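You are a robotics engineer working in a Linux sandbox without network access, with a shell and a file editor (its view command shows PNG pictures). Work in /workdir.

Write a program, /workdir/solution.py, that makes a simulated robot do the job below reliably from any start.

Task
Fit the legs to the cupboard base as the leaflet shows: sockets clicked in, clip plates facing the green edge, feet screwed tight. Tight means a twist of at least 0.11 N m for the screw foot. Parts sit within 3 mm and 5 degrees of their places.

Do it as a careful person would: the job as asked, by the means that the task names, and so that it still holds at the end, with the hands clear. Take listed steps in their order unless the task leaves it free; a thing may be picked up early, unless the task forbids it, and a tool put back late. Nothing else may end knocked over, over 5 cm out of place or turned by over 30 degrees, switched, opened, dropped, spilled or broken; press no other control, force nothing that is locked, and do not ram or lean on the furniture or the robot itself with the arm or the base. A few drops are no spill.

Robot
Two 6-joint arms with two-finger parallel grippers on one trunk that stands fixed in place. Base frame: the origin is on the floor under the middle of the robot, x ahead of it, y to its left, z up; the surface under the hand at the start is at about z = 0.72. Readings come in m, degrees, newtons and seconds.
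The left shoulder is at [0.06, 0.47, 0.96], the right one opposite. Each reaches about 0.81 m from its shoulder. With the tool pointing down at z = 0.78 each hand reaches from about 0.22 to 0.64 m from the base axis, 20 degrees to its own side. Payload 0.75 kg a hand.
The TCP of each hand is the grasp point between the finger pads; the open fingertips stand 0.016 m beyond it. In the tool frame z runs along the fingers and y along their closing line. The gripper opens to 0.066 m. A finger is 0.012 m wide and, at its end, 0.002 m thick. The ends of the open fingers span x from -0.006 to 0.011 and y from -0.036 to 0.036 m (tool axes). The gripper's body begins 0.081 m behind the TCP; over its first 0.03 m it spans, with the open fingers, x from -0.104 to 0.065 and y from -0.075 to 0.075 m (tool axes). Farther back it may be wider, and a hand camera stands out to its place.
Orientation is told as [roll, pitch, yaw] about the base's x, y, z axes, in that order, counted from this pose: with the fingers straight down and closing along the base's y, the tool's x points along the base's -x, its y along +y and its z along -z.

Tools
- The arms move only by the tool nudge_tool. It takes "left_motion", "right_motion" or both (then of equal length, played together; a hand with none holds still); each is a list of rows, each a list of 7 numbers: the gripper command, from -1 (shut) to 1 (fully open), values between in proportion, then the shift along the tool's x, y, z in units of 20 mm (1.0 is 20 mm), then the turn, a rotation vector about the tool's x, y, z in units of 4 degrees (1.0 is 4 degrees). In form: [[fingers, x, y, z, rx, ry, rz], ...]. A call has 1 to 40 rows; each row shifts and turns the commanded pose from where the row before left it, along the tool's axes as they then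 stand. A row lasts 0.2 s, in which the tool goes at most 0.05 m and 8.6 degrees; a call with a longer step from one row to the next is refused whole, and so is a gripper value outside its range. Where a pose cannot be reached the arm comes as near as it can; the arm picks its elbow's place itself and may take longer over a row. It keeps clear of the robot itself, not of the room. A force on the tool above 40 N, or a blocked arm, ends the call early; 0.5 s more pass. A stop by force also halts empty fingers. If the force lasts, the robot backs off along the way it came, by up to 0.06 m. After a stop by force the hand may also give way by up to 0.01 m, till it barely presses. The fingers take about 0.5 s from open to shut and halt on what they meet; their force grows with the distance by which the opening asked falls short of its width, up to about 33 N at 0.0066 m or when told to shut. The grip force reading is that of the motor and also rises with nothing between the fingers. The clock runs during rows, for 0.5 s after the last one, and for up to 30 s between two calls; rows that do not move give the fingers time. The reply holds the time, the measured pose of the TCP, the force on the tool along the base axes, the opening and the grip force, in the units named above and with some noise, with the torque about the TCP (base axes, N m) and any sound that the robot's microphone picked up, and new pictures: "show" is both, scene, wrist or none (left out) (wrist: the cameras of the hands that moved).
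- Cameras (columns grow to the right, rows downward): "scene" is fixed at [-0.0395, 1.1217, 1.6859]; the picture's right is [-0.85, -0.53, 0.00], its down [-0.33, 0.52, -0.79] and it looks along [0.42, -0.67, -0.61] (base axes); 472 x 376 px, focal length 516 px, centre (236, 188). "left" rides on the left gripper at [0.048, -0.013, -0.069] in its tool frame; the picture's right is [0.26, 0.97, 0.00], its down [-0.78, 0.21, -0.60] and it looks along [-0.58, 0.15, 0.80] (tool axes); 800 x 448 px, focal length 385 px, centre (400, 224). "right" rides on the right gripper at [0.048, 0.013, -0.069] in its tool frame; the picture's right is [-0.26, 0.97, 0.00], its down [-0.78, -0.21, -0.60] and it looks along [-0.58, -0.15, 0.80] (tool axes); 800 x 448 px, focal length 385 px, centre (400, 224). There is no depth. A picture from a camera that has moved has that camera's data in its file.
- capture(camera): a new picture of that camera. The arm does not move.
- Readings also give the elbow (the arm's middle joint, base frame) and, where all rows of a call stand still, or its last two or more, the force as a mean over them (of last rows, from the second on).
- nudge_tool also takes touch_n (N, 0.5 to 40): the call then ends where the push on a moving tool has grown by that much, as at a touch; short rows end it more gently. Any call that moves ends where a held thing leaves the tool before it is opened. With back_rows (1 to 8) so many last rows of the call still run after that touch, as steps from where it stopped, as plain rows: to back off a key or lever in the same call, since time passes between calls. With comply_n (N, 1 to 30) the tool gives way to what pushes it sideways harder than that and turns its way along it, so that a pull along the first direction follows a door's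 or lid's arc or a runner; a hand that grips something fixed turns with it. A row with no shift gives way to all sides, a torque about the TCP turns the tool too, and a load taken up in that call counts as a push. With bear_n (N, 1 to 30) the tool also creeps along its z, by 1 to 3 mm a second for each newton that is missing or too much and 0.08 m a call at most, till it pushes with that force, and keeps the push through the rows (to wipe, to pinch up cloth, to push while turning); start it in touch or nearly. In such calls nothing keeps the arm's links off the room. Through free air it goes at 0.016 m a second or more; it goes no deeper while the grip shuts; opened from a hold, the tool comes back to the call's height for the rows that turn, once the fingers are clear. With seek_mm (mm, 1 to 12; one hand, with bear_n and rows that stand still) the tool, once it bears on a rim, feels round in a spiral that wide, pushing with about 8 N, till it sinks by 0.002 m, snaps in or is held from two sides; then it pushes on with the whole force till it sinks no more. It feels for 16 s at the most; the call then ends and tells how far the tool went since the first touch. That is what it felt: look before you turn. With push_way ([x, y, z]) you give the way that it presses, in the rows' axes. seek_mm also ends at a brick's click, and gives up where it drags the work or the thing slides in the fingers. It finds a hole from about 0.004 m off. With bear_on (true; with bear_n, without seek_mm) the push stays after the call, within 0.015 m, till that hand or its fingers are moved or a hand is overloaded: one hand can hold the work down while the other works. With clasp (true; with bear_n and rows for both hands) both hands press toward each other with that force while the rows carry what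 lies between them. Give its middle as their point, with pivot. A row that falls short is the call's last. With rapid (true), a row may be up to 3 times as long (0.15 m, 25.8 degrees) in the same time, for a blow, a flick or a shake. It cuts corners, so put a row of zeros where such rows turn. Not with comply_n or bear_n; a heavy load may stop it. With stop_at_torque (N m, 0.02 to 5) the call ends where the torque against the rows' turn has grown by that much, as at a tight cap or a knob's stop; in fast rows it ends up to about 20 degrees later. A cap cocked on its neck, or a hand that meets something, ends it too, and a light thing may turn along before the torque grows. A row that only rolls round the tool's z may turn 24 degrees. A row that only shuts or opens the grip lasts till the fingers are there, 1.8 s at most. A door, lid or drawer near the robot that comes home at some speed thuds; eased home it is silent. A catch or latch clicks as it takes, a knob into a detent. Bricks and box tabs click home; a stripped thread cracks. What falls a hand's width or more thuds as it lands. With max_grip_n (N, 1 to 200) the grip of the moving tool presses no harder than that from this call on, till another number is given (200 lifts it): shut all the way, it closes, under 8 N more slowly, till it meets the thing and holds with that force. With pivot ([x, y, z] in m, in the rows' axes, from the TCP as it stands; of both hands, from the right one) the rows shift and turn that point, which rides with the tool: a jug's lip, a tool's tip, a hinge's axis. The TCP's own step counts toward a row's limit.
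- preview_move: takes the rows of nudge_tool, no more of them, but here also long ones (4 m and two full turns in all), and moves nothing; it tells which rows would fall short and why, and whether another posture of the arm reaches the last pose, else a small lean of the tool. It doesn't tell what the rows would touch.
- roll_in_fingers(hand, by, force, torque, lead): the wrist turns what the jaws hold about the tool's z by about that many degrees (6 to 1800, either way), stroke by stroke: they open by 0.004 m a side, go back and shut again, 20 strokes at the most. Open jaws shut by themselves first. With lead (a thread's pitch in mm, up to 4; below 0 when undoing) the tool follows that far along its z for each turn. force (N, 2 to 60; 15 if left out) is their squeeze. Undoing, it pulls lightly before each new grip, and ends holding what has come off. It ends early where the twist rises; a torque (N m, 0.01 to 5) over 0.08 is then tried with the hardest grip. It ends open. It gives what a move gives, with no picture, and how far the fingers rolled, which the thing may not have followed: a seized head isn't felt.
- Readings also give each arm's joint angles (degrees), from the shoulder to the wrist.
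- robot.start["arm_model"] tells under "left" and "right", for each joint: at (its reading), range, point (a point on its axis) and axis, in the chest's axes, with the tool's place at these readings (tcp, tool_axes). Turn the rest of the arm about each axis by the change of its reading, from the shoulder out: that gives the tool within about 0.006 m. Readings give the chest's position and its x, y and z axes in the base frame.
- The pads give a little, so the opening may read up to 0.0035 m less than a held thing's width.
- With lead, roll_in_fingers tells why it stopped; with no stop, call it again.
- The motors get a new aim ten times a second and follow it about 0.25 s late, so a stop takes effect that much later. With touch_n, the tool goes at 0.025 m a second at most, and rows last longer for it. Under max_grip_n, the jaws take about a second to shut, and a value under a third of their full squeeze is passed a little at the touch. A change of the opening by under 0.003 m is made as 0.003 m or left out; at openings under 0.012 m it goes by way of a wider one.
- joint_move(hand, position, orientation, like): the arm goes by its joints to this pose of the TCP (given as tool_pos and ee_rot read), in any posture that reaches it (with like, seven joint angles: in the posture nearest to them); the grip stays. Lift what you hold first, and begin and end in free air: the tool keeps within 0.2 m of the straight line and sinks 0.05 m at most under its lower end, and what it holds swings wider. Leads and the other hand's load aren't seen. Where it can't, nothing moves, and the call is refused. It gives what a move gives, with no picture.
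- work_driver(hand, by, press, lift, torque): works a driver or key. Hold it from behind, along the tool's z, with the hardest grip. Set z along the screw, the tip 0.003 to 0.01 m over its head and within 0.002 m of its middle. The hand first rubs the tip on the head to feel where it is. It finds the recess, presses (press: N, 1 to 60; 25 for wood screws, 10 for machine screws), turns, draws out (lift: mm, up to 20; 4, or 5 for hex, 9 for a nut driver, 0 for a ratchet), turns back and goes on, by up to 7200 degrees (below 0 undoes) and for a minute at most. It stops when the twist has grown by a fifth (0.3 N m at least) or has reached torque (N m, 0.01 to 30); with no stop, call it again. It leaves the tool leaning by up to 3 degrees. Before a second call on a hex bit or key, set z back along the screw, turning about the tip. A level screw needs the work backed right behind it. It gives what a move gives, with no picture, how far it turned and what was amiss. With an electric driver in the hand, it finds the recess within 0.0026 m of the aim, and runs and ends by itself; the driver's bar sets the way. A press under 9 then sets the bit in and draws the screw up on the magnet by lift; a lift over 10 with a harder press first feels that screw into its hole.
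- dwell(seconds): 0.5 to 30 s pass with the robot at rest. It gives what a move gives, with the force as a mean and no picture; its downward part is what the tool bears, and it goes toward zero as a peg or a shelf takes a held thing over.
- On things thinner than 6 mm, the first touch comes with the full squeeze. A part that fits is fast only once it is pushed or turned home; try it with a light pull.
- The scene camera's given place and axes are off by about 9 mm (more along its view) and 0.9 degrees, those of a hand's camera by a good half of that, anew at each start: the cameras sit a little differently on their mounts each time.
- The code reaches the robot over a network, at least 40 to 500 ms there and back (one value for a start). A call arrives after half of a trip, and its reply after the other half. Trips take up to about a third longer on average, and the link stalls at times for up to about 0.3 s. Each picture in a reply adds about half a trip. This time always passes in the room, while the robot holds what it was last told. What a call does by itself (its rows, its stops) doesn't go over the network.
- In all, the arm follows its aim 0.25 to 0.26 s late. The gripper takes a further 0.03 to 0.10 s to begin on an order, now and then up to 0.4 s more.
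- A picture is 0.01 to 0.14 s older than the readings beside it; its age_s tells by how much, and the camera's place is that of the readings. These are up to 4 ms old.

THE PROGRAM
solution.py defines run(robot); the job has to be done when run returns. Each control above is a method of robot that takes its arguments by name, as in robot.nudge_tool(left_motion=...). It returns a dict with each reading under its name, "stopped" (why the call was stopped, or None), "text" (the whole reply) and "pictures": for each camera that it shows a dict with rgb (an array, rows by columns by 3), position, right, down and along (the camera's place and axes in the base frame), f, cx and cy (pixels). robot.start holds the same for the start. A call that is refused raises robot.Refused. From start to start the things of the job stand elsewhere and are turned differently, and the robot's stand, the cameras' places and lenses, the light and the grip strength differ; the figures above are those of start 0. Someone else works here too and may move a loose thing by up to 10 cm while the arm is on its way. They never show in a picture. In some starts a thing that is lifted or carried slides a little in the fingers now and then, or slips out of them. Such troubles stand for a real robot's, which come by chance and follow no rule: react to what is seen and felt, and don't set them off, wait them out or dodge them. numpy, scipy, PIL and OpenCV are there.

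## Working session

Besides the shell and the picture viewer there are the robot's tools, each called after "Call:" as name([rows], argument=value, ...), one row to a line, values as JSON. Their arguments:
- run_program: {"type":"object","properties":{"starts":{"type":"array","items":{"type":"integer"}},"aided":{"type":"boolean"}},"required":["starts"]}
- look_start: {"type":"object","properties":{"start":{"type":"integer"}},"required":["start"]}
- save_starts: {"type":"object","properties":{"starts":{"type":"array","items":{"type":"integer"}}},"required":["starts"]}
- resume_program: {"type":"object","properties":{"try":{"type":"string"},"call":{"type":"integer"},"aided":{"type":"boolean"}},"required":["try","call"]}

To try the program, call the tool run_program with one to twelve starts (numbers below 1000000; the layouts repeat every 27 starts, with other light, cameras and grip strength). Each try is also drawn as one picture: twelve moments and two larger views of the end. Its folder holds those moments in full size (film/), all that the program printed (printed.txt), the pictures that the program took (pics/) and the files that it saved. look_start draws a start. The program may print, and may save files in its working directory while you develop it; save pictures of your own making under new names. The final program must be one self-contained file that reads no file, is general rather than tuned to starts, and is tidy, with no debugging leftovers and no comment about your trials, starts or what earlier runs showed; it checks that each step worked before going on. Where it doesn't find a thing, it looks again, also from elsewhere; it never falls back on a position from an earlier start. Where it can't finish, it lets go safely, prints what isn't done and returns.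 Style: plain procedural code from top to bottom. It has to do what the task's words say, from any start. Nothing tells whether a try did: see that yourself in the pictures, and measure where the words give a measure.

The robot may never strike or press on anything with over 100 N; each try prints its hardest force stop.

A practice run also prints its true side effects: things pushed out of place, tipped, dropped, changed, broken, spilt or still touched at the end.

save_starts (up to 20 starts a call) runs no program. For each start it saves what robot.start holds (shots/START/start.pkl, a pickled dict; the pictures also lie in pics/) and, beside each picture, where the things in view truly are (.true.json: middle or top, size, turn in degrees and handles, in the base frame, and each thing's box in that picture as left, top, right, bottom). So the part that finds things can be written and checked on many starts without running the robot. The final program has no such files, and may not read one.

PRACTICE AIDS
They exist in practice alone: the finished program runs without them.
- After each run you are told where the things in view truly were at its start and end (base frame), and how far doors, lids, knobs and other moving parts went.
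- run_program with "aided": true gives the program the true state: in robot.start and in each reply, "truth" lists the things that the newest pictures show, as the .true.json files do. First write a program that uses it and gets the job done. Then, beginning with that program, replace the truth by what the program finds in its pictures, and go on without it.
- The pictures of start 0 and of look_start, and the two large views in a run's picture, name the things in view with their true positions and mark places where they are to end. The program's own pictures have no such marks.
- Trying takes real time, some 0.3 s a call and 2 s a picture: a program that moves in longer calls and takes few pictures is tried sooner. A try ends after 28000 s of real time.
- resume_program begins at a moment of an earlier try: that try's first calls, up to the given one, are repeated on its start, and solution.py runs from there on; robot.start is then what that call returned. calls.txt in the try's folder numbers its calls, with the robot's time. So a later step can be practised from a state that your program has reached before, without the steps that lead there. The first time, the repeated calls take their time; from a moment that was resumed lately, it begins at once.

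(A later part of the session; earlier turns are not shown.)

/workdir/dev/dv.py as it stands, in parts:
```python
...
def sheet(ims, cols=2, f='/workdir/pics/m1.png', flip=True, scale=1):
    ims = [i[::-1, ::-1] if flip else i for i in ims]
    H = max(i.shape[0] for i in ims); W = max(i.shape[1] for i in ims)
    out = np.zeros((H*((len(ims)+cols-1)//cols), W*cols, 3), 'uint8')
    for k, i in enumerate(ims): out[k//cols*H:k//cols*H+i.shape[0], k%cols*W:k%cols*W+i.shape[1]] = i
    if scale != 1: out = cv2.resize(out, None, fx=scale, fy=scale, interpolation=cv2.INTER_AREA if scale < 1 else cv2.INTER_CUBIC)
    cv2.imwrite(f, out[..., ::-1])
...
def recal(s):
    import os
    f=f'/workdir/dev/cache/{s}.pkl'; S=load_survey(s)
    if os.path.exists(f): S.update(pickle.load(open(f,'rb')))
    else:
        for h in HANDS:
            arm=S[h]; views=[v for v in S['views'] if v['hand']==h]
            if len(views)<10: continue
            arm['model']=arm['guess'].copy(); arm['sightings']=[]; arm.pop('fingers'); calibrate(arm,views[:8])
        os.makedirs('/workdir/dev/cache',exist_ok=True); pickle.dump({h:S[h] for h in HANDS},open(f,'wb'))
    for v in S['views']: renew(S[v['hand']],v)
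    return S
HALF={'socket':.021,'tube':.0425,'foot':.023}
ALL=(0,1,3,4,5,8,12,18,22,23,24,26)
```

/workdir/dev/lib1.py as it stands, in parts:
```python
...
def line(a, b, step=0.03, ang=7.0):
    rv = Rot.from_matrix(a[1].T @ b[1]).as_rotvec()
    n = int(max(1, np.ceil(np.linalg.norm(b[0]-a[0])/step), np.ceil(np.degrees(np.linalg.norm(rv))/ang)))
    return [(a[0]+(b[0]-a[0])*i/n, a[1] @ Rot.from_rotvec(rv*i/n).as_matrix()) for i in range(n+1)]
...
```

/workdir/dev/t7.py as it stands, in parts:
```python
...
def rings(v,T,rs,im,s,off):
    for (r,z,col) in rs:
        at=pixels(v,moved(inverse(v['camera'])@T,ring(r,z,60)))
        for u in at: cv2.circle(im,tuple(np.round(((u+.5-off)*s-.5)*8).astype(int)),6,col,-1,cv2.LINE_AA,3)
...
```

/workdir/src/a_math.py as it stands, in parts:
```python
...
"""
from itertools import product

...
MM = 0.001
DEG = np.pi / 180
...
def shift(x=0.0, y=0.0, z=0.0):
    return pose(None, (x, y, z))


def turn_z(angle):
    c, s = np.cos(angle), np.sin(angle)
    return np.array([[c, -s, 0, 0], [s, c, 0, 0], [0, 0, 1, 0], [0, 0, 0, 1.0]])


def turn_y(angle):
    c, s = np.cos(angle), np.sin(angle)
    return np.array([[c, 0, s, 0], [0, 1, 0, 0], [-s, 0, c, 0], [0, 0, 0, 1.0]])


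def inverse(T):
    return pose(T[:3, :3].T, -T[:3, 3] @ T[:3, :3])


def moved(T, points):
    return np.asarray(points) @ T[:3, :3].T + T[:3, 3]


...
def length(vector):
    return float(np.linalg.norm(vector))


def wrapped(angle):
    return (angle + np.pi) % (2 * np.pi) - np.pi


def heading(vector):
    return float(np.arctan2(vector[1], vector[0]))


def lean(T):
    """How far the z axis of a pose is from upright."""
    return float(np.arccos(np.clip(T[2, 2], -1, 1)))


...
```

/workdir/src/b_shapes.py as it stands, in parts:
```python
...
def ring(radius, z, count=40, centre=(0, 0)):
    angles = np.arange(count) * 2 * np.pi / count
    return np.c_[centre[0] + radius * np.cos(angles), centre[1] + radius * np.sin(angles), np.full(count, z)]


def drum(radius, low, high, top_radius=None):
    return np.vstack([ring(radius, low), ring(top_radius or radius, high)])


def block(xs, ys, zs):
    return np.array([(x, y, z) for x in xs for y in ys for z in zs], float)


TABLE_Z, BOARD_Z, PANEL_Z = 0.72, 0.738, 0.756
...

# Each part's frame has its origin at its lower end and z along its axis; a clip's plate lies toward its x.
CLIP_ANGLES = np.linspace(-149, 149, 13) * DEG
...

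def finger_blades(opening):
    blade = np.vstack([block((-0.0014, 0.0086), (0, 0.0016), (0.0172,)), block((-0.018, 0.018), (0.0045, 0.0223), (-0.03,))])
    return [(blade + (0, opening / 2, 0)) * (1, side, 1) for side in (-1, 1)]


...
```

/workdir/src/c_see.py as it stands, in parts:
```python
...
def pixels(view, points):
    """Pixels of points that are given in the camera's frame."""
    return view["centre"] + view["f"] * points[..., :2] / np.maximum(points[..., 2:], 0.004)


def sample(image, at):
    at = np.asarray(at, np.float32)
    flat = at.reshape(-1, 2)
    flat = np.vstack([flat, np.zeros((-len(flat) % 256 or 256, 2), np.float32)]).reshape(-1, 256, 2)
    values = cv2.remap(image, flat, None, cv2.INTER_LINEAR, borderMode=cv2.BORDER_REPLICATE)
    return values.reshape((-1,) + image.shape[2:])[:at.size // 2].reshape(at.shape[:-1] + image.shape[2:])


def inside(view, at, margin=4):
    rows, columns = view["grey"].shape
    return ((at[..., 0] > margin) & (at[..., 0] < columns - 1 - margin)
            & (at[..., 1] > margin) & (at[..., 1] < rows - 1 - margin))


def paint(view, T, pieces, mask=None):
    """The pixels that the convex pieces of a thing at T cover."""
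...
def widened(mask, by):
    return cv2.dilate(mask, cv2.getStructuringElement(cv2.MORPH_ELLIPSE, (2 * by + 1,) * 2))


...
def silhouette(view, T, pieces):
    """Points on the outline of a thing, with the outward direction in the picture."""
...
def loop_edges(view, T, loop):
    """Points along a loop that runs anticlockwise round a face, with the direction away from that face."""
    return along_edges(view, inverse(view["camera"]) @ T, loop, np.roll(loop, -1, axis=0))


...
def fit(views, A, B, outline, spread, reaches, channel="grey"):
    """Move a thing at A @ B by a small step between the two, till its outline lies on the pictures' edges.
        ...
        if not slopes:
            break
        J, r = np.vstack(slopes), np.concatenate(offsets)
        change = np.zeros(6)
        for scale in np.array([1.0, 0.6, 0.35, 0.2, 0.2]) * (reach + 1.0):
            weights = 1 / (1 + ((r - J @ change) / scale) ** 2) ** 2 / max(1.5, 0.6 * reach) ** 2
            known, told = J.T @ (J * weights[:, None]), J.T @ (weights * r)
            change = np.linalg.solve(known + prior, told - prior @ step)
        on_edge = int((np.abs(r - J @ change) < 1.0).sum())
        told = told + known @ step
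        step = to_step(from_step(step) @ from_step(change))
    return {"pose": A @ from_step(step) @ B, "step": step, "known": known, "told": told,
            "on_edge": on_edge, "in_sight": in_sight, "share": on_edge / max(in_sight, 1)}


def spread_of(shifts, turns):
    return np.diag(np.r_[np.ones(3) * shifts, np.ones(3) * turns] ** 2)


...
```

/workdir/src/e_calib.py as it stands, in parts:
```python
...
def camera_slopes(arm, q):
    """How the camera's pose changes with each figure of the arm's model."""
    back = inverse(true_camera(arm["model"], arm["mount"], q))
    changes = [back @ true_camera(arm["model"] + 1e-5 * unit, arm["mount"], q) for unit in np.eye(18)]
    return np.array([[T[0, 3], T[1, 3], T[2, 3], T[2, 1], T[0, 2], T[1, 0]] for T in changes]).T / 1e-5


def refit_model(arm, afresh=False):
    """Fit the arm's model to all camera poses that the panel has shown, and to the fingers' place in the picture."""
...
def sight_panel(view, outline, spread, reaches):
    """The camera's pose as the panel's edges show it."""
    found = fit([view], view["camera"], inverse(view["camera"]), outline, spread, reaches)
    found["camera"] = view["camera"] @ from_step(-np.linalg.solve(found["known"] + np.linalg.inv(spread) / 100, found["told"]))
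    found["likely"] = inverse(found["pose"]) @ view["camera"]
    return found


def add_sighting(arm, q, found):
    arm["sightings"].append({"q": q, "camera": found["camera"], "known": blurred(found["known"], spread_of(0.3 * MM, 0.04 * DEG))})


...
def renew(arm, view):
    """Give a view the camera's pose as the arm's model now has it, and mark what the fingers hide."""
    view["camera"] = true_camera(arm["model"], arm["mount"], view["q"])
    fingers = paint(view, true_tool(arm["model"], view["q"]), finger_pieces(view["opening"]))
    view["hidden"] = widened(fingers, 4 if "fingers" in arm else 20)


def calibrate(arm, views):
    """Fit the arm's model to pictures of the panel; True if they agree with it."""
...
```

View /workdir/pics/m1.png

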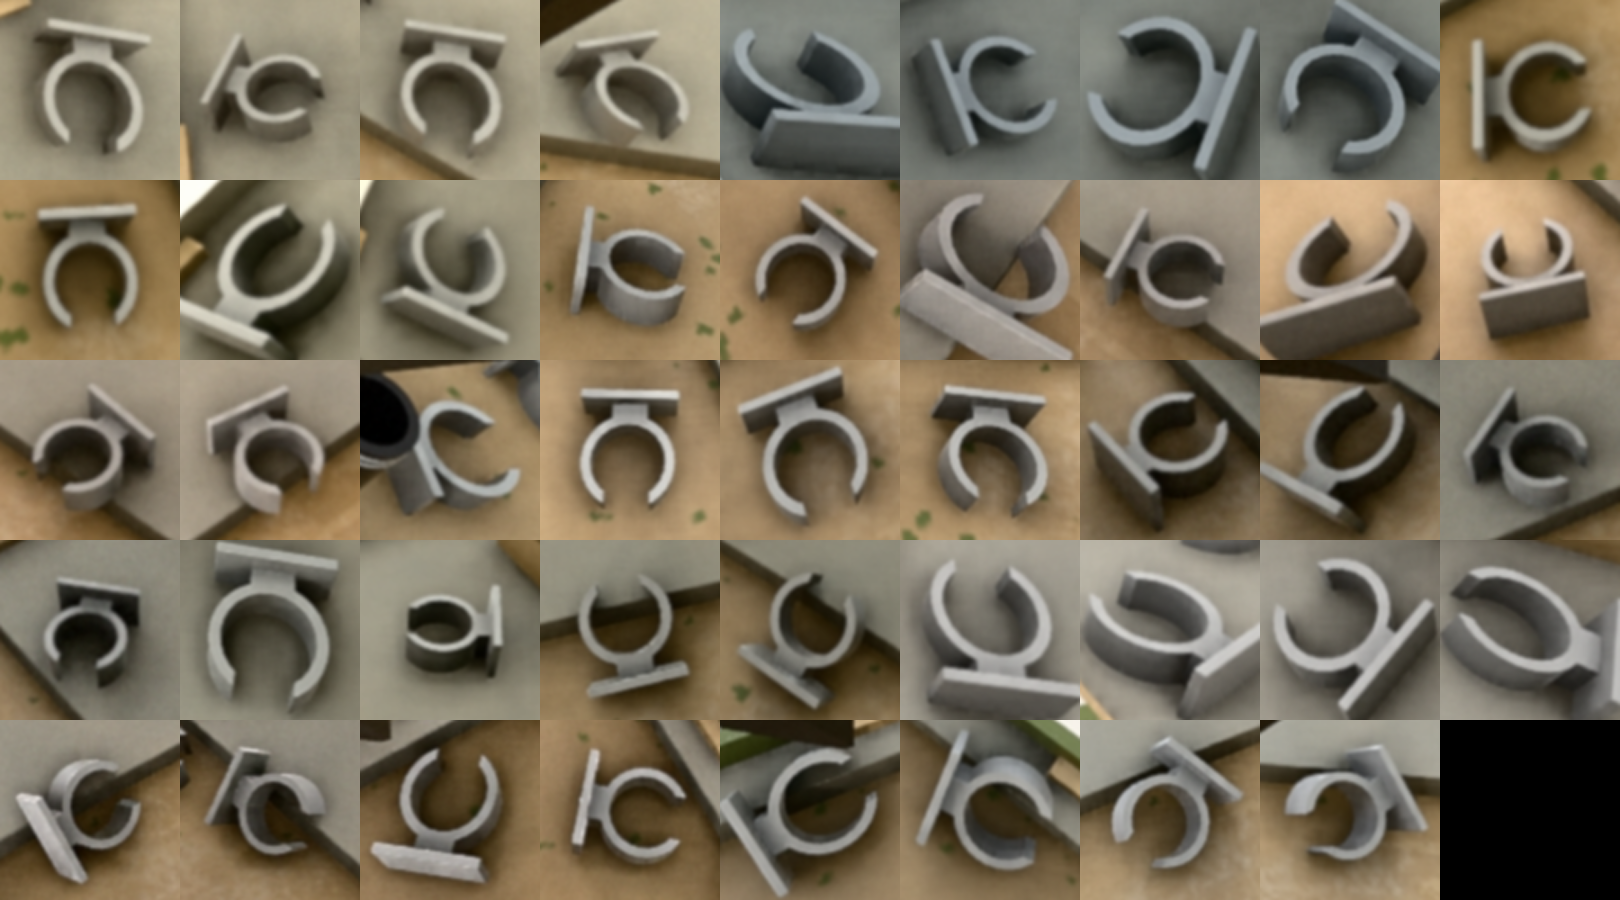

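```bash
cd /workdir && cat > src/f_parts.py <<'E'


# ---------------------------------------------------------------- finding the parts

CELL = 0.003
GRID = [np.arange(-0.33, 0.2, CELL), np.arange(-0.48, 0.48, CELL), np.arange(TABLE_Z, 0.85, CELL)]


def darkness(view):
    """1 where a pixel is as dark as the black parts, 0 where it is as light as the board."""
    if "dark" not in view:
        value = cv2.medianBlur(view["rgb"].max(axis=2), 5)
        usual = np.clip(np.median(value[view["hidden"] == 0]), 130, 185)
        view["dark"] = np.clip((0.68 - value / usual) / 0.16, 0, 1).astype(np.float32)
    return view["dark"]


def sweep(views):
    """For each cell above the table: the share of views in which it is dark, and how it stands out as a thin light line."""
    xs, ys, zs = GRID
    sums = np.zeros((len(zs), len(xs), len(ys), 3), np.float32)
    for view in views:
        seen = (view["hidden"] == 0).astype(np.float32)
        layers = cv2.merge([seen, darkness(view) * seen, view["blue"] * seen])
        lens = np.array([[view["f"], 0, view["centre"][0]], [0, view["f"], view["centre"][1]], [0, 0, 1]])
        for k, z in enumerate(zs):
            H = lens @ inverse(view["camera"])[:3] @ np.array([[0, CELL, xs[0]], [CELL, 0, ys[0]], [0, 0, z], [0, 0, 1]])
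            depth = (H[2, 0] * np.arange(len(ys)) + H[2, 1] * np.arange(len(xs))[:, None] + H[2, 2]).astype(np.float32)
            weight = np.clip((0.62 - depth) / 0.3, 0, 1) * (depth > 0.05)
            sums[k] += cv2.warpPerspective(layers, H, depth.shape[::-1], flags=cv2.INTER_LINEAR | cv2.WARP_INVERSE_MAP) * weight[..., None]
    count = np.maximum(sums[..., 0], 1.2)
    blue = sums[..., 2] / count
    lines = np.array([cv2.morphologyEx(layer, cv2.MORPH_TOPHAT, np.ones((3, 3))) for layer in blue])
    return sums[..., 1] / count, np.minimum(lines, 20) / 20, blue, sums[..., 0]
E
cd dev; cat > t27.py <<'E'
from dv import *
ims=[]
for s,zs in ((26,(0.75,0.765,0.744)),(0,(0.756,)),(4,(0.738,))):
    S=recal(s); t0=time.time(); dark,lines,blue,cnt=sweep(S['views']); print(time.time()-t0)
    for z in zs:
        k=round((z-TABLE_Z)/CELL)
        for L in ((blue[k],) if s==26 and z!=.744 else (blue[k],lines[k]*255) if s!=4 else (dark[k+10]*255,cnt[k]*25)):
            im=cv2.resize(np.clip(L,0,255).astype('uint8')[::-1,::-1],None,fx=2.5,fy=2.5,interpolation=cv2.INTER_CUBIC); im=cv2.merge([im]*3)
            for x in np.arange(-.3,.2,.1):
                for y in np.arange(-.4,.5,.1): cv2.circle(im,(int((GRID[1][-1]-y)/CELL*2.5+1),int((GRID[0][-1]-x)/CELL*2.5+1)),2,(255,0,0),-1)
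            ims.append(im)
sheet(ims,cols=2,flip=False)
E
python t27.py
```

```text
2.176532506942749
2.0176916122436523
2.083296775817871
```

View /workdir/pics/m1.png

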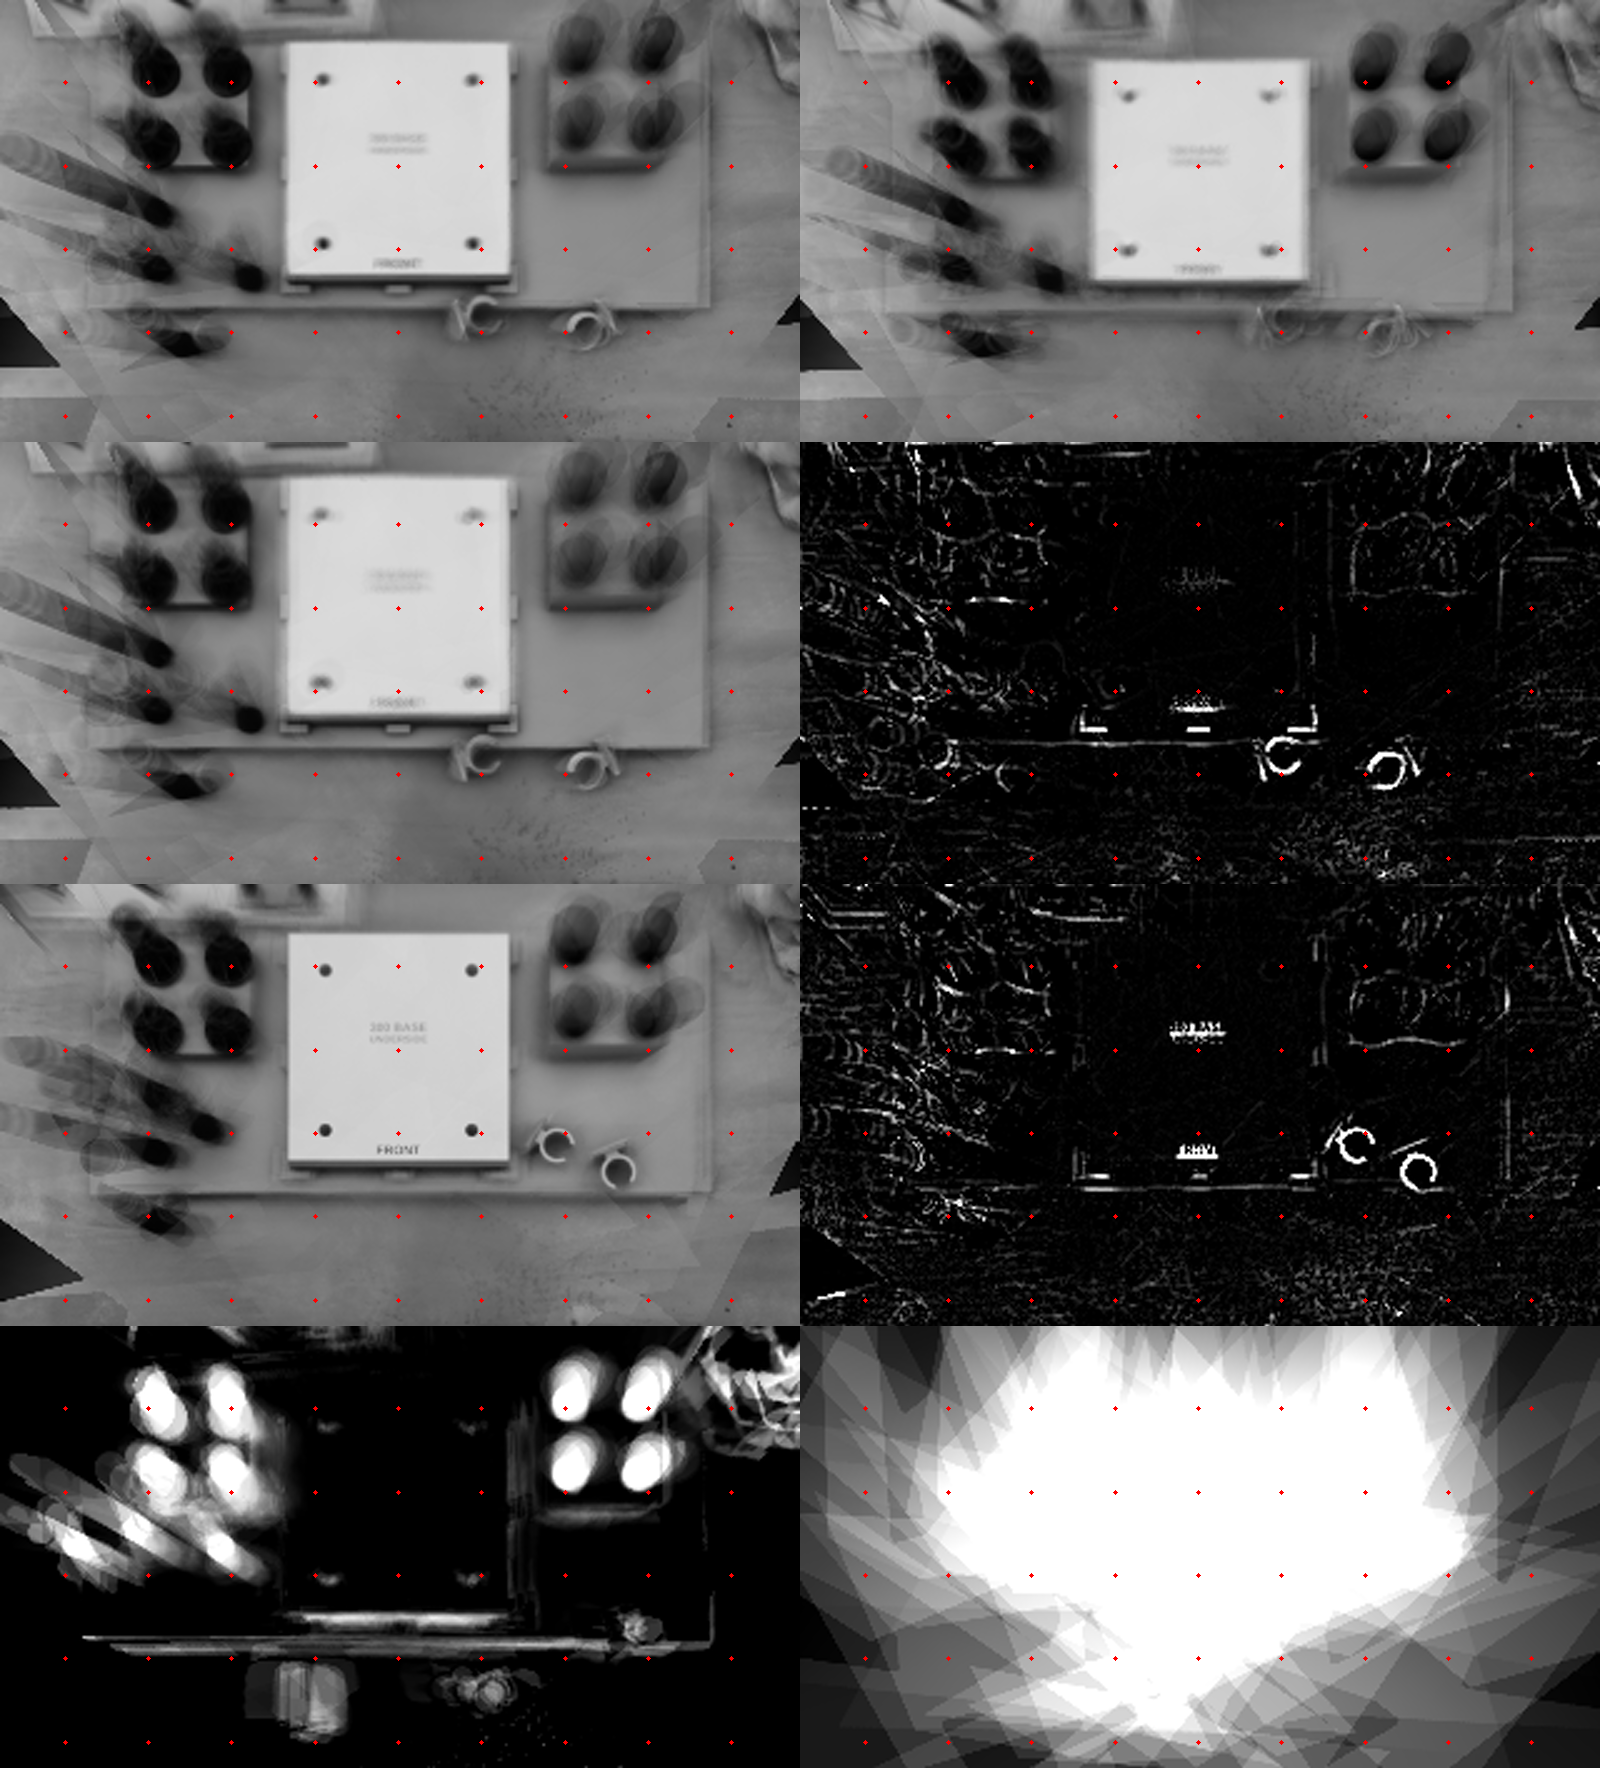

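```bash
cd /workdir && python - <<'E'
s=open('src/b_shapes.py').read()
a=s.index('# Each part\'s frame'); b=s.index('def finger_blades')
s=s[:a]+'''# The board, the panel in its jig, and the two holders: their spans along x and y, and their tops.
LEVELS = [((-0.165, 0.165), (-0.37, 0.37), BOARD_Z), ((-0.152, 0.152), (-0.144, 0.144), 0.748),
          ((-0.14, 0.14), (-0.132, 0.132), PANEL_Z), ((0, 0.137), (0.178, 0.317), 0.75), ((0, 0.137), (-0.317, -0.178), 0.764)]

# Each part's frame has its origin at its lower end and z along its axis; a clip's plate lies toward its x.
COUNTS = {"socket": 4, "tube": 4, "clip": 2, "foot": 4}
DRUMS = {"socket": [(0.0072, 0, 0.01), (0.029, 0.01, 0.014), (0.02, 0.014, 0.042)],
         "tube": [(0.016, 0, 0.085)],
         "foot": [(0.011, 0, 0.024), (0.0182, 0.024, 0.04), (0.025, 0.04, 0.0455)]}
RESTING_LEANS = {"socket": (0, 108, 180, 25), "tube": (0, 90), "foot": (0, 71, 180)}
CLIP_ANGLES = np.linspace(-149, 149, 21) * DEG
CLIP_RING = [np.array([(r * np.cos(a), r * np.sin(a), z) for r in (0.0165, 0.02) for a in pair for z in (0, 0.018)])
             for pair in zip(CLIP_ANGLES[::2], CLIP_ANGLES[2::2])]
CLIP_PLATE = block((0.0265, 0.0302), (-0.022, 0.022), (0, 0.026))
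PIECES = {kind: [drum(*one) for one in drums] for kind, drums in DRUMS.items()}
PIECES["clip"] = CLIP_RING + [block((0.018, 0.0265), (-0.0075, 0.0075), (0, 0.018)), CLIP_PLATE]
MIDDLES = {"socket": (0, 0, 0.021), "tube": (0, 0, 0.0425), "clip": (0, 0, 0.009), "foot": (0, 0, 0.023)}


def arc(radius, z):
    return np.c_[radius * np.cos(CLIP_ANGLES), radius * np.sin(CLIP_ANGLES), np.full(len(CLIP_ANGLES), z)]


def ground_under(points):
    heights = np.full(points.shape[:-1], TABLE_Z)
    for (x0, x1), (y0, y1), top in LEVELS:
        heights[(points[..., 0] > x0) & (points[..., 0] < x1) & (points[..., 1] > y0) & (points[..., 1] < y1)] = top
    return heights


def lowest(kind, T):
    return min(moved(T, piece)[:, 2].min() for piece in PIECES[kind])


def middle(part):
    return moved(part["pose"], MIDDLES[part["kind"]])


def outside_by(kind, points):
    """How far points in a round part's frame lie outside it."""
    out = np.hypot(points[:, 0], points[:, 1])
    return np.min([np.maximum(out - radius, np.maximum(low - points[:, 2], points[:, 2] - high))
                   for radius, low, high in DRUMS[kind]], axis=0)


'''+s[b:]
s=s.replace('''def drum(radius, low, high, top_radius=None):
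    return np.vstack([ring(radius, low), ring(top_radius or radius, high)])''','''def drum(radius, low, high):
    return np.vstack([ring(radius, low), ring(radius, high)])''')
open('src/b_shapes.py','w').write(s)
s=open('src/f_parts.py').read()
s=s.replace('''    return sums[..., 1] / count, np.minimum(lines, 20) / 20, blue, sums[..., 0]
''','''    return sums[..., 1] / count, np.minimum(lines, 20) / 20


def gathered(volume, points, levels):
    """The volume's mean over a set of points, for the points set down on each cell of the given levels."""
    total = np.zeros((len(levels), volume.shape[1] - 2 * RIM, volume.shape[2] - 2 * RIM), np.float32)
    for i, j, k in np.round(points / CELL).astype(int):
        total += volume[np.clip(levels + k, 0, len(volume) - 1), RIM + i:RIM + i + total.shape[1], RIM + j:RIM + j + total.shape[2]]
    return total / len(points)


def peaks(scored, levels, least, count):
    """The best poses, well apart, among pairs of a turned pose and its scores at each place."""
    best, which, turns = -np.inf, 0, []
    for T, scores in scored:
        which = np.where(scores > best, len(turns), which)
        best = np.maximum(best, scores)
        turns.append(T)
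    found = []
    while len(found) < count and best.max() > least:
        k, i, j = np.unravel_index(best.argmax(), best.shape)
        found.append((best[k, i, j], shift(GRID[0][i], GRID[1][j], GRID[2][levels[k]]) @ turns[which[k, i, j]]))
        best[:, max(i - 7, 0):i + 8, max(j - 7, 0):j + 8] = -1
    return found


def round_guesses(dark, kind, slant):
    """Where a black part may rest, leaning by slant: its inside is dark in all views, its surroundings are not."""
    points = block(*[np.arange(-0.036, 0.037, 0.006)] * 2, np.arange(SHOWN_FROM[kind] + 0.003, 0.1, 0.005))
    out = outside_by(kind, points)
    body, shell = points[out < -0.002], points[(out > 0.004) & (out < 0.009)]
    body, shell = (some[np.linspace(0, len(some) - 1, 50).astype(int)] for some in (body, shell))
    levels = np.arange(0, 13, 3)
    scored = []
    for yaw in np.arange(0, 180 if kind == "tube" else 360, 15) * DEG if slant % 180 else (0,):
        T = turn_z(yaw) @ turn_y(slant * DEG) @ shift(*np.negative(MIDDLES[kind]))
        T[2, 3] -= lowest(kind, T)
        filled = gathered(dark, moved(T, body), levels)
        scored.append((T, 2 * filled - 1 - gathered(dark, moved(T, shell[moved(T, shell)[:, 2] > 0.006]), levels)))
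    return peaks(scored, levels, 0.05, 8)


def clip_guesses(lines, slants):
    """Where a clip may rest: the top faces of its ring and its plate show as thin light lines."""
    tops = np.vstack([arc(0.0183, 0.018), block((0.0283,), np.linspace(-0.02, 0.02, 9), (0.026,))]) - (0, 0, 0.018)
    gaps = np.array([(0, 0, 0), (0.009, 0, 0), (-0.009, 0, 0), (0, 0.009, 0), (0, -0.009, 0), (-0.019, 0, 0)])
    levels = np.arange(5, 20)
    turns = [turn_z(toward) @ turn_y(slant * DEG) @ turn_z(yaw - toward) for slant in slants
             for toward in (np.arange(0, 360, 45) * DEG if slant else (0,)) for yaw in np.arange(0, 360, 20) * DEG]
    scored = ((T @ shift(z=-0.018), gathered(lines, moved(T, tops), levels) - 0.5 * gathered(lines, moved(T, gaps), levels)) for T in turns)
    return peaks(scored, levels, 0.3, 5)


def round_outline(kind, view, T):
    points, outward = silhouette(view, T, PIECES[kind])
    placed = moved(T, points)
    shown = placed[:, 2] > ground_under(placed) + 0.002
    return points[shown], outward[shown], np.ones(shown.sum())


def clip_outline(view, T):
    """The edges of a clip's light top faces."""
    ring_top = np.vstack([arc(0.02, 0.018), arc(0.0165, 0.018)[::-1]])
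    points, outward = loop_edges(view, T, ring_top)
    shown = (points[:, 0] < 0.018) | (np.abs(points[:, 1]) > 0.0085)
    if (inverse(T) @ view["camera"])[0, 3] > 0.0265:
        shown &= sample(widened(paint(view, T, [CLIP_PLATE]), 2), pixels(view, moved(inverse(view["camera"]) @ T, points))) == 0
    plate, plate_outward = loop_edges(view, T, CLIP_PLATE[[1, 5, 7, 3]])
    points, outward = np.vstack([points[shown], plate]), np.vstack([outward[shown], plate_outward])
    return points, outward, -np.ones(len(points))


def hiding(view, parts):
    """The view with the given parts left out of account."""
    mask = np.zeros_like(view["hidden"])
    for part in parts:
        paint(view, part["pose"], PIECES[part["kind"]], mask)
    return dict(view, hidden=view["hidden"] | widened(mask, 3))


def views_of(views, point, most=8):
    """The nearest views that show a point."""
    near = []
    for view in views:
        here = moved(inverse(view["camera"]), point)
        at = pixels(view, here)[None]
        if here[2] > 0.03 and inside(view, at, 15)[0] and sample(view["hidden"], at)[0] == 0:
            near.append((length(here), view))
    return [view for _, view in sorted(near, key=lambda pair: pair[0])[:most]]


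def fit_part(views, kind, T, spread, reaches):
    """Fit a part's outline to the views. Its "worth" is high where the outline lies on edges and nothing gainsays it."""
    centre = shift(*MIDDLES[kind])
    frame = shift(*moved(T, MIDDLES[kind]))
    outline = clip_outline if kind == "clip" else partial(round_outline, kind)
    found = fit(views, frame, inverse(frame) @ T, outline, spread, reaches, "blue" if kind == "clip" else "grey")
    found["worth"] = found["share"] * min(1, found["in_sight"] / 60)
    if kind != "clip":
        light = 0
        for view in views:
            points, outward, _ = outline(view, found["pose"])
            at = pixels(view, moved(inverse(view["camera"]) @ found["pose"], points)) - 3 * outward
            light += (inside(view, at) & (sample(view["hidden"], at) == 0) & (sample(darkness(view), at) < 0.3)).sum()
        found["worth"] -= light / max(found["in_sight"], 1)
    return found


def ringed_end_up(views, T):
    """A tube's pose with z toward the end that bears the light rings."""
    marks = np.zeros(2)
    for view in views:
        eye = (inverse(T) @ view["camera"])[:3, 3]
        side = eye[:2] / length(eye[:2]) * 0.016
        for end, heights in enumerate((np.arange(0.003, 0.018, 0.001), np.arange(0.082, 0.067, -0.001))):
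            at = pixels(view, moved(inverse(view["camera"]) @ T, block(side[:1], side[1:], heights)))
            marks[end] += np.sort(sample(view["grey"], at))[-4:].mean()
    return (T if marks[1] > marks[0] else T @ shift(z=0.085) @ turn_y(np.pi)), marks


def clashes(kind, T, parts):
    here = moved(T, MIDDLES[kind])
    return any(length((here - middle(part))[:2]) < 0.028 for part in parts)


def missing(job, kind):
    return COUNTS[kind] - sum(part["kind"] == kind for part in job["parts"])


def detect(job, views):
    """Add to the known parts those that the views show; standing ones are sought first."""
    dark, lines = (np.pad(volume, ((0, 0), (RIM, RIM), (RIM, RIM))) for volume in sweep(views))
    for standing in (True, False):
        guesses = [(kind, T) for kind in DRUMS if missing(job, kind)
                   for slant in (RESTING_LEANS[kind][:1] if standing else RESTING_LEANS[kind][1:])
                   for _, T in round_guesses(dark, kind, slant)]
        if missing(job, "clip"):
            guesses += [("clip", T) for _, T in clip_guesses(lines, (0,) if standing else (0, 20, 38))]
        tried = []
        for kind, T in guesses:
            near = views_of(views, moved(T, MIDDLES[kind]))
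            if len(near) >= 2 and not clashes(kind, T, job["parts"]):
                tried.append((fit_part(near, kind, T, spread_of(6 * MM, 6 * DEG), (9, 5, 3, 2)), kind, near))
        for found, kind, near in sorted(tried, key=lambda one: -one[0]["worth"]):
            T = ringed_end_up(near, found["pose"])[0] if kind == "tube" else found["pose"]
            accept = found["worth"] > 0.45 and missing(job, kind) and not clashes(kind, T, job["parts"])
            NOTE(standing, kind, T, found, accept, near)
            if accept:
                job["parts"].append({"kind": kind, "pose": T, "leg": None})
''')
s=s.replace('''GRID = [''','''RIM = 20
SHOWN_FROM = {"socket": 0.01, "tube": 0, "foot": 0.024}
GRID = [''')
open('src/f_parts.py','w').write(s)
s=open('src/a_math.py').read()
s=s.replace('from itertools import product','from functools import partial\nfrom itertools import product')
open('src/a_math.py','w').write(s)
E
cd dev; cat > t28.py <<'E'
import dv
from dv import *
def err(S,kind,T):
    c=moved(T,MIDDLES[kind] if kind!='clip' else (0.0065,0,.013)); t=min([t for t in S['things'] if t[0]==kind],key=lambda t:length(t[1]-c))
    e=(c-t[1])*1e3
    return e,t
for s in [int(a) for a in sys.argv[1:]] or ALL:
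    S=recal(s); job={'parts':[]}; rej=[]; acc=[]
    def NOTE(standing,kind,T,f,accept,near):
        e,t=err(S,kind,T); x=f"{kind[0]}{'' if standing else '*'}{f['worth']:.2f}"
        if kind=='tube' and accept and (t[3] or not standing): x+=f" marks{ringed_end_up(near,T)[1].round()}"
        if accept: acc.append(x+f"/{length(e):.0f}mm"+(f"/l{lean(T)/DEG:.0f}v{t[3]}" if abs(lean(T)/DEG-t[3])>3 or t[3] else '')+(f"/y{wrapped(heading(T[:3,0])-(t[2]-90)*DEG)/DEG:.0f}" if kind=='clip' else ''))
        elif f['worth']>.3: rej.append(x+f"/{length(e):.0f}")
    dv.NOTE=NOTE; t0=time.time(); detect(job,S['views']); print(s,len(acc),'%.1fs'%(time.time()-t0),*acc,'\n   rej',*rej[:8])
E
python t28.py
```

```text
0 12 3.2s f0.84/2mm f0.84/1mm s0.83/1mm s0.83/1mm f0.82/1mm t0.80/1mm c0.80/1mm/y-1 c0.80/0mm/y-1 f0.78/1mm t0.75/1mm t0.68/1mm t0.58/0mm 
   rej f0.82/1 s0.35/494
1 13 3.3s f0.84/1mm t0.83/0mm f0.83/1mm s0.82/1mm t0.81/1mm f0.80/1mm f0.79/1mm s0.78/1mm c0.77/0mm/y-0 t0.74/1mm c0.73/0mm/y0 s*0.72/0mm t*0.53 marks[265. 711.]/1mm/l90v90 
   rej t0.78/2 f0.76/2 s0.39/493
3 9 3.6s s0.72/1mm s0.69/1mm c0.59/1mm/y-0 f0.58/1mm f0.54/1mm t0.54/0mm t0.52/0mm t0.50/1mm c0.47/1mm/y-2 
   rej f0.41/2 f0.38/1 s0.38/412 t0.34/1
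4 11 3.5s s0.84/1mm s0.77/1mm t0.75/1mm t0.74/1mm/l180v0 c0.72/1mm/y0 c0.72/1mm/y0 f0.71/2mm t0.69/1mm f0.67/1mm f0.66/2mm f0.58/1mm 
   rej s0.40/494 t*0.40/1 s*0.39/3
5 11 4.3s c0.72/2mm/y-1 s0.71/1mm s0.68/2mm c0.64/0mm/y0 f0.60/2mm f0.59/3mm f0.56/1mm f0.56/3mm t0.55/1mm t0.51/2mm t0.47/1mm 
   rej t0.39/2 s0.34/491 c0.31/279
8 12 4.0s f0.83/1mm f0.83/2mm f0.82/1mm s0.78/1mm f0.77/1mm t0.75/0mm t0.74/3mm s0.72/1mm c0.68/0mm/y-0 c0.64/1mm/y-1 t0.63/0mm t0.56/1mm 
   rej t0.72/3 s0.33/495
12 11 3.5s s0.79/1mm f0.75/2mm f0.74/1mm f0.73/1mm f0.67/1mm s0.66/1mm t0.57/1mm c0.56/1mm/y-0 c0.53/2mm/l3v0/y-1 t0.50/1mm t0.45/1mm 
   rej f0.73/2 s0.42/496 s0.36/412
18 12 6.6s s0.79/0mm s0.73/0mm t0.72/1mm f0.71/1mm f0.69/1mm t0.67/3mm t0.63/1mm f0.58/2mm f0.57/2mm c0.56/1mm/y-0 t0.48/4mm/l180v0 c*0.49/1mm/l29v30/y-0 
   rej c0.36/450 s0.35/492
22 10 6.5s f0.73/1mm f0.73/0mm f0.69/0mm f0.64/1mm t0.61/2mm c0.61/0mm/y1 t0.57/1mm s0.53/1mm t0.52/1mm c*0.52/1mm/l36v39/y-2 
   rej s0.43/3 t0.42/1 s0.38/494 c0.31/3
23 12 3.4s s0.78/1mm f0.77/1mm f0.75/2mm f0.75/0mm s0.70/2mm t0.70/1mm f0.69/2mm t0.69/0mm c0.66/0mm/y-1 c0.63/1mm/y1 t0.58/1mm t*0.50 marks[ 508. 1342.]/1mm/l90v90 
   rej s0.47/493
24 12 5.9s s0.79/0mm s0.79/0mm f0.69/1mm f0.68/1mm f0.66/1mm c0.65/0mm/y-0 f0.59/1mm t0.56/1mm t0.55/0mm t0.55/1mm t0.53/1mm c*0.52/1mm/l40v42/y2 
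   rej f0.51/7 s0.48/492 c0.33/7
26 11 6.0s f0.83/1mm f0.82/1mm f0.81/2mm f0.77/1mm t0.72/1mm s0.71/1mm s0.71/1mm t0.63/0mm c0.60/1mm/l28v35/y2 t0.56/1mm c*0.67/1mm/l29v29/y-4 
   rej f0.81/1 c0.45/4 s0.42/493 t0.36/17
```

```bash
cd /workdir/dev; cat > t29.py <<'E'
from dv import *
for s in (0,3,5):
    S=recal(s); dark,lines=(np.pad(v,((0,0),(RIM,RIM),(RIM,RIM))) for v in sweep(S['views']))
    for kind in DRUMS: print(s,kind,*[(round(float(sc),2),*(moved(T,MIDDLES[kind])*1e3).round().astype(int).tolist()) for sc,T in round_guesses(dark,kind,0)])
S=recal(0); P=[]
for k,c,y,t in S['things']:
    if k=='tube':
        T=shift(*c)@shift(z=-.0425)
        for view in views_of(S['views'],c,3):
            eye=(inverse(T)@view['camera'])[:3,3]; side=eye[:2]/length(eye[:2])*.016
            P.append(sample(view['grey'],pixels(view,moved(inverse(view['camera'])@T,block(side[:1],side[1:],np.r_[0:14,60:88]*MM)))))
print(np.array(P).astype(int)[::2])
E
python t29.py | sed -E 's/ +/ /g'
```

```text
0 socket (0.57, 108, -204, 768) (0.57, 24, -291, 768) (0.55, 27, -207, 768) (0.51, 111, -291, 768) (0.49, -96, 231, 741) (0.48, 114, 294, 759) (0.48, -207, 288, 741) (0.45, 114, 207, 759)
0 tube (0.55, -204, 288, 762) (0.45, -123, 291, 780) (0.39, -54, 291, 780) (0.34, -93, 231, 780) (0.07, 6, 279, 762) (0.07, 12, 201, 762)
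0 foot (0.6, 27, -294, 761) (0.59, 27, -207, 761) (0.58, 99, -201, 770) (0.53, 102, -288, 770) (0.52, 108, 291, 761) (0.47, 123, -210, 761) (0.47, 126, -459, 770) (0.46, -204, 288, 779)
3 socket (0.56, 111, -207, 768) (0.54, 108, -291, 768) (0.53, 24, -291, 768) (0.52, 24, -207, 768) (0.5, 105, 285, 768) (0.47, 105, 204, 768) (0.44, -204, 141, 741) (0.44, -216, 294, 741)
3 tube (0.49, -204, 141, 762) (0.47, -216, 291, 762) (0.38, -54, 288, 780) (0.38, -66, 342, 780) (0.09, 12, 282, 762) (0.09, 18, 207, 762) (0.05, 105, 204, 762)
3 foot (0.57, 102, -288, 770) (0.57, 24, -294, 761) (0.56, 102, -204, 770) (0.55, 27, -207, 761) (0.53, 108, 204, 761) (0.51, 108, 291, 761) (0.45, 126, -300, 752) (0.45, 21, 291, 761)
5 socket (0.56, 108, -204, 768) (0.54, 24, -291, 768) (0.53, 27, -210, 768) (0.52, -126, 288, 741) (0.52, -72, 201, 741) (0.51, 108, -288, 768) (0.47, 111, 291, 759) (0.47, 117, 207, 759)
5 tube (0.47, -66, 342, 780) (0.43, -72, 201, 780) (0.37, -123, 291, 780) (0.31, -192, -27, 772) (0.12, 108, -468, 798) (0.1, 18, 285, 762) (0.07, 18, 204, 762)
5 foot (0.56, 24, -291, 761) (0.55, 24, -207, 761) (0.55, 102, -204, 770) (0.5, 108, -291, 761) (0.49, 108, 291, 761) (0.48, 105, 204, 761) (0.46, 21, 291, 761) (0.43, -75, 198, 743)
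[[ 91 83 67 50 40 30 26 25 24 24 25 25 25 26 24 23 24 25 25 26 25 25 24 24 24 25 26 31 43 71 94 106 90 91 96 103 79 56 42 53 62 68]
 [ 91 86 73 53 31 17 14 13 13 14 15 16 17 17 19 18 18 18 17 17 18 18 19 19 17 18 18 19 18 20 41 77 81 46 42 84 86 45 18 23 42 51]
 [ 85 78 65 42 25 14 12 12 12 12 12 12 13 13 17 16 16 16 16 17 17 18 17 17 17 17 17 17 20 45 93 116 86 68 94 113 85 43 32 51 73 76]
 [ 61 54 45 34 25 19 16 15 15 15 16 17 18 18 17 18 19 19 19 18 17 17 17 19 19 18 18 19 21 38 74 105 86 60 79 108 86 40 22 38 59 65]
 [ 82 79 75 60 36 17 12 11 11 11 12 12 14 15 19 18 19 20 20 20 21 21 21 21 21 21 21 21 20 20 43 110 118 46 45 110 118 47 20 23 41 52]
 [ 90 81 69 47 30 19 15 15 16 17 18 18 18 18 21 20 21 22 23 22 22 22 22 22 22 22 21 20 26 57 100 116 95 77 99 121 82 37 32 51 67 74]]
```

```bash
cd /workdir && python - <<'E'
s=open('src/f_parts.py').read()
a=s.index('def ringed_end_up'); b=s.index('def clashes')
s=s[:a]+'''def ringed_end_up(views, T):
    """A tube's pose with z toward the end that bears the light rings."""
    marks = []
    for view in views:
        eye = (inverse(T) @ view["camera"])[:2, 3]
        line = block(*(eye / length(eye) * 0.016)[:, None], np.arange(-3, 89) * MM)
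        grey = sample(view["grey"], pixels(view, moved(inverse(view["camera"]) @ T, line)))
        ends = np.array([grey[:24], grey[::-1][:24]])
        floor = np.maximum(np.minimum.accumulate(ends, axis=1), np.minimum.accumulate(ends[:, ::-1], axis=1)[:, ::-1])
        marks.append((ends - floor).max(axis=1))
    low_end, high_end = np.median(marks, axis=0)
    return (T @ shift(z=0.085) @ turn_y(np.pi) if low_end > high_end + 8 else T), np.median(marks, axis=0)


'''+s[b:]
s=s.replace('return peaks(scored, levels, 0.05, 8)','return peaks(scored, levels, 0.05, 18)').replace('(9, 5, 3, 2))','(9, 5, 3))').replace('''    centre = shift(*MIDDLES[kind])
''','')
s=s.replace('''def views_of(''','''def sight(job, arm, view):
    """Let what a view shows of the panel improve the arm's model."""
    renew(arm, view)
    slopes = camera_slopes(arm, view["q"])
    spread = 4 * slopes @ arm["doubt"] @ slopes.T + spread_of(1 * MM, 0.2 * DEG)
    found = sight_panel(hiding(view, job["parts"]), panel_outline, spread, (8, 4, 2, 2))
    if found["on_edge"] > 60 and found["share"] > 0.6:
        add_sighting(arm, view["q"], found)
        refit_model(arm)
        renew(arm, view)
    return view


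def views_of(''')
open('src/f_parts.py','w').write(s)
s=open('src/c_see.py').read()
s=s.replace('< 1.0).sum())','< max(1.0, reach - 1.0)).sum())')
open('src/c_see.py','w').write(s)
s=open('dev/dv.py').read()
s=s.replace('''calibrate(arm,views[:8])
''','''calibrate(arm,views[:8])
            for v in views[8:]: sight({'parts':[]},arm,v)
            print(h[0],np.array([x['misfit'] for x in arm['sightings']]).round().astype(int),end=' ')
''')
open('dev/dv.py','w').write(s)
E
cd dev; rm -r cache; sed -i 's/if kind==.tube. and accept and (t\[3\] or not standing)/if kind=="tube" and accept/; s/ marks{ringed_end_up(near,T)\[1\].round()}/m{ringed_end_up(near,T)[1].round().astype(int)}/' t28.py; python t28.py | sed -E 's/ +/ /g; s/0\.([0-9])/\1/g; s/mm//g'
```

```text
l [1 1 2 1 1 1 2 2 1 0 0 0 0 1 2] r [2 0 2 1 2 6 2 1 2 6 0 2 1 2 3] 0 14 2.8s f95/1 f95/1 s94/0 c93/1/y-1 f92/1 t91m[ 1 61]/1 c90/0/y-1 s89/1 s89/1 f87/1 t85m[ 1 74]/1 s81/0 t79m[ 0 89]/0 t71m[ 2 81]/1 
 rej f92/1 f81/1 s79/2 f74/1 s71/6 s46/494 s35/408
l [1 3 1 1 1 3 1 2 2 5 2 1 2 2] r [2 0 2 2 2 5 3 5 2 1 0 1 0 1 2] 1 14 3.7s f93/1 c92/1/y-0 c92/0/y0 f91/0 f91/0 s91/0 f90/0 t89m[ 1 64]/0 s87/0 t87m[ 2 70]/1 t86m[ 0 78]/1 s86/1 s85/0 t*66m[ 1 89]/1/l89v90 
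 rej f89/1 t87/2 f85/1 s84/1 s62/8 s52/494 c40/403 f39/9
l [ 77 6 4 5 7 154 1 5 1 1 2 3 2 5] r [12 3 8 2 4 3 4 1 16 10 3 3 1 15 11] 3 14 3.1s s89/1 s87/0 f86/2 c85/0/y-0 f85/2 s84/0 c82/1/y0 s80/0 f79/2 f77/1 t74m[ 1 67]/1 t70m[ 1 22]/1 t70m[ 0 41]/1 t68m[ 0 50]/1 
 rej s87/1 f79/1 s67/7 s48/495 s44/412 f36/495 f35/12
l [ 1 2 3 1 5 5 0 1 3 0 1 21 1 1 5] r [ 5 1 19 5 5 2 4 1 5 7 3 7 4 3 3] 4 14 3.2s f95/2 c93/1/y1 f92/1 f92/1 f91/1 s90/0 c89/1/y0 s87/0 s85/1 t82m[ 0 68]/1 t81m[ 0 56]/1 t77m[ 0 82]/1 s77/0 t*59m[ 2 106]/1/l91v90 
 rej f90/1 f88/2 s69/3 s58/495 s39/411 c37/477
l [ 3 2 10 4 4 2 11 2 1 6 4 0 2 3 13] r [ 4 1 8 2 6 5 2 7 7 12 2 7 3 6 1] 5 14 2.9s c93/2/y0 f89/1 f88/2 s87/1 f85/3 f85/2 s84/1 s84/1 c84/0/y-1 s79/1 t76m[ 0 58]/1 t70m[ 1 67]/3 t69m[ 1 63]/1 t64m[ 0 61]/2 
 rej f82/1 f82/2 s81/0 s69/5 s58/492 f31/497 s30/409
l [14 1 12 3 1 3 1 2 3 1 9 2 4 1 2] r [ 1 1 10 3 3 1 4 3 4 10 1 2 6 2 3] 8 14 2.9s f96/1 f94/1 s92/0 f90/1 c90/0/y-0 c88/1/y-0 f88/1 s84/0 t82m[ 0 76]/0 s81/1 t79m[ 0 60]/2 s78/1 t76m[ 0 61]/0 t76m[ 1 75]/1 
 rej f90/1 f89/1 s80/0 s57/12 s55/495 s37/410
l [ 9 1 3 2 10 26 1 1 6 3 8 1 1 6] r [ 2 2 5 3 10 3 4 2 6 5 3 1 2 4 16] 12 14 3.0s f92/1 f90/1 f89/1 s89/1 c87/1/y0 f86/1 s85/1 c85/1/y0 s81/1 s79/0 t76m[ 1 54]/0 t74m[ 1 47]/0 t71m[ 0 30]/1 t*51m[ 2 95]/6/l99v90 
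 rej f88/2 f84/2 s74/2 s64/4 s58/494 c37/324 s34/408 s30/500
l [ 2 0 3 1 2 1 1 0 4 2 3 3 3 3 15] r [ 8 5 5 13 4 9 20 12 2 46 2 12 9 14 18] 18 14 5.7s f93/3 s89/1 s87/0 f87/1 t87m[ 1 56]/0 s85/0 s84/0 c83/1/y-0 f82/1 t82m[ 0 49]/3 t77m[ 1 58]/0 f77/2 t68m[ 0 29]/4 c*76/2/l30v30/y-0 
 rej f89/1 s88/1 s83/1 f79/2 s57/492 c45/9 c*39/301
l [ 2 4 3 6 6 6 2 3 2 37 4 8 4 9 11] 22 14 2.5s f90/1 f88/0 s88/1 s85/1 c83/0/y0 f83/0 t80m[ 1 70]/1 f80/1 t79m[ 3 84]/2 s77/1/l3v0 s76/1 t75m[ 1 84]/1 t60m[ 1 106]/1 c51/4/l14v39/y-3 
 rej s86/1 f70/2 s56/494 s51/12 c42/538
l [2 1 2 4 2 2 4 2 3 2 1 3 1 4 1] r [ 2 2 5 1 2 4 1 2 6 10 5 4 10] 23 14 3.2s f93/1 f91/0 f90/1 f88/2 c88/1/y-1 c87/1/y1 s87/0 t86m[ 0 70]/1 t83m[ 0 70]/0 s82/1 s82/2 s81/1 t77m[ 0 48]/1 t*68m[ 2 119]/1/l90v90 
 rej f85/1 f70/2 s59/493 s56/3
l [ 1 1 19 1 8 3 1 1 1 2 1 2 2 1] r [ 3 1 2 3 8 4 5 2 4 15 1 5 6 11] 24 14 6.2s f91/1 f91/1 f90/1 s90/0 f89/1 s88/0 s87/0 c85/0/y-0 t83m[ 1 67]/1 s79/1 t75m[ 0 70]/0 t73m[ 1 76]/0 t70m[ 0 72]/0 c*69/1/l41v42/y1 
 rej f91/2 s85/1 s80/2 f74/7 s73/492 c44/8 s37/409 c*33/360
l [4 2 7 4 1 5 2 3 5 9 4 2 2 1 6] r [1 1 2 1 3 2 1 1 5 4 0 4 3 5 6] 26 14 3.1s f94/1 f94/1 f94/1 f89/1 t87m[ 0 36]/1 s87/1 s85/1 t83m[ 1 63]/0 s81/1 s77/1 t72m[ 0 74]/0 c66/2/l25v35/y2 t56m[0 1]/17 c47/2/l13v29/y-16 
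 rej f92/1 f86/1 f82/3 s51/493 s48/9 s45/412 s36/408
```

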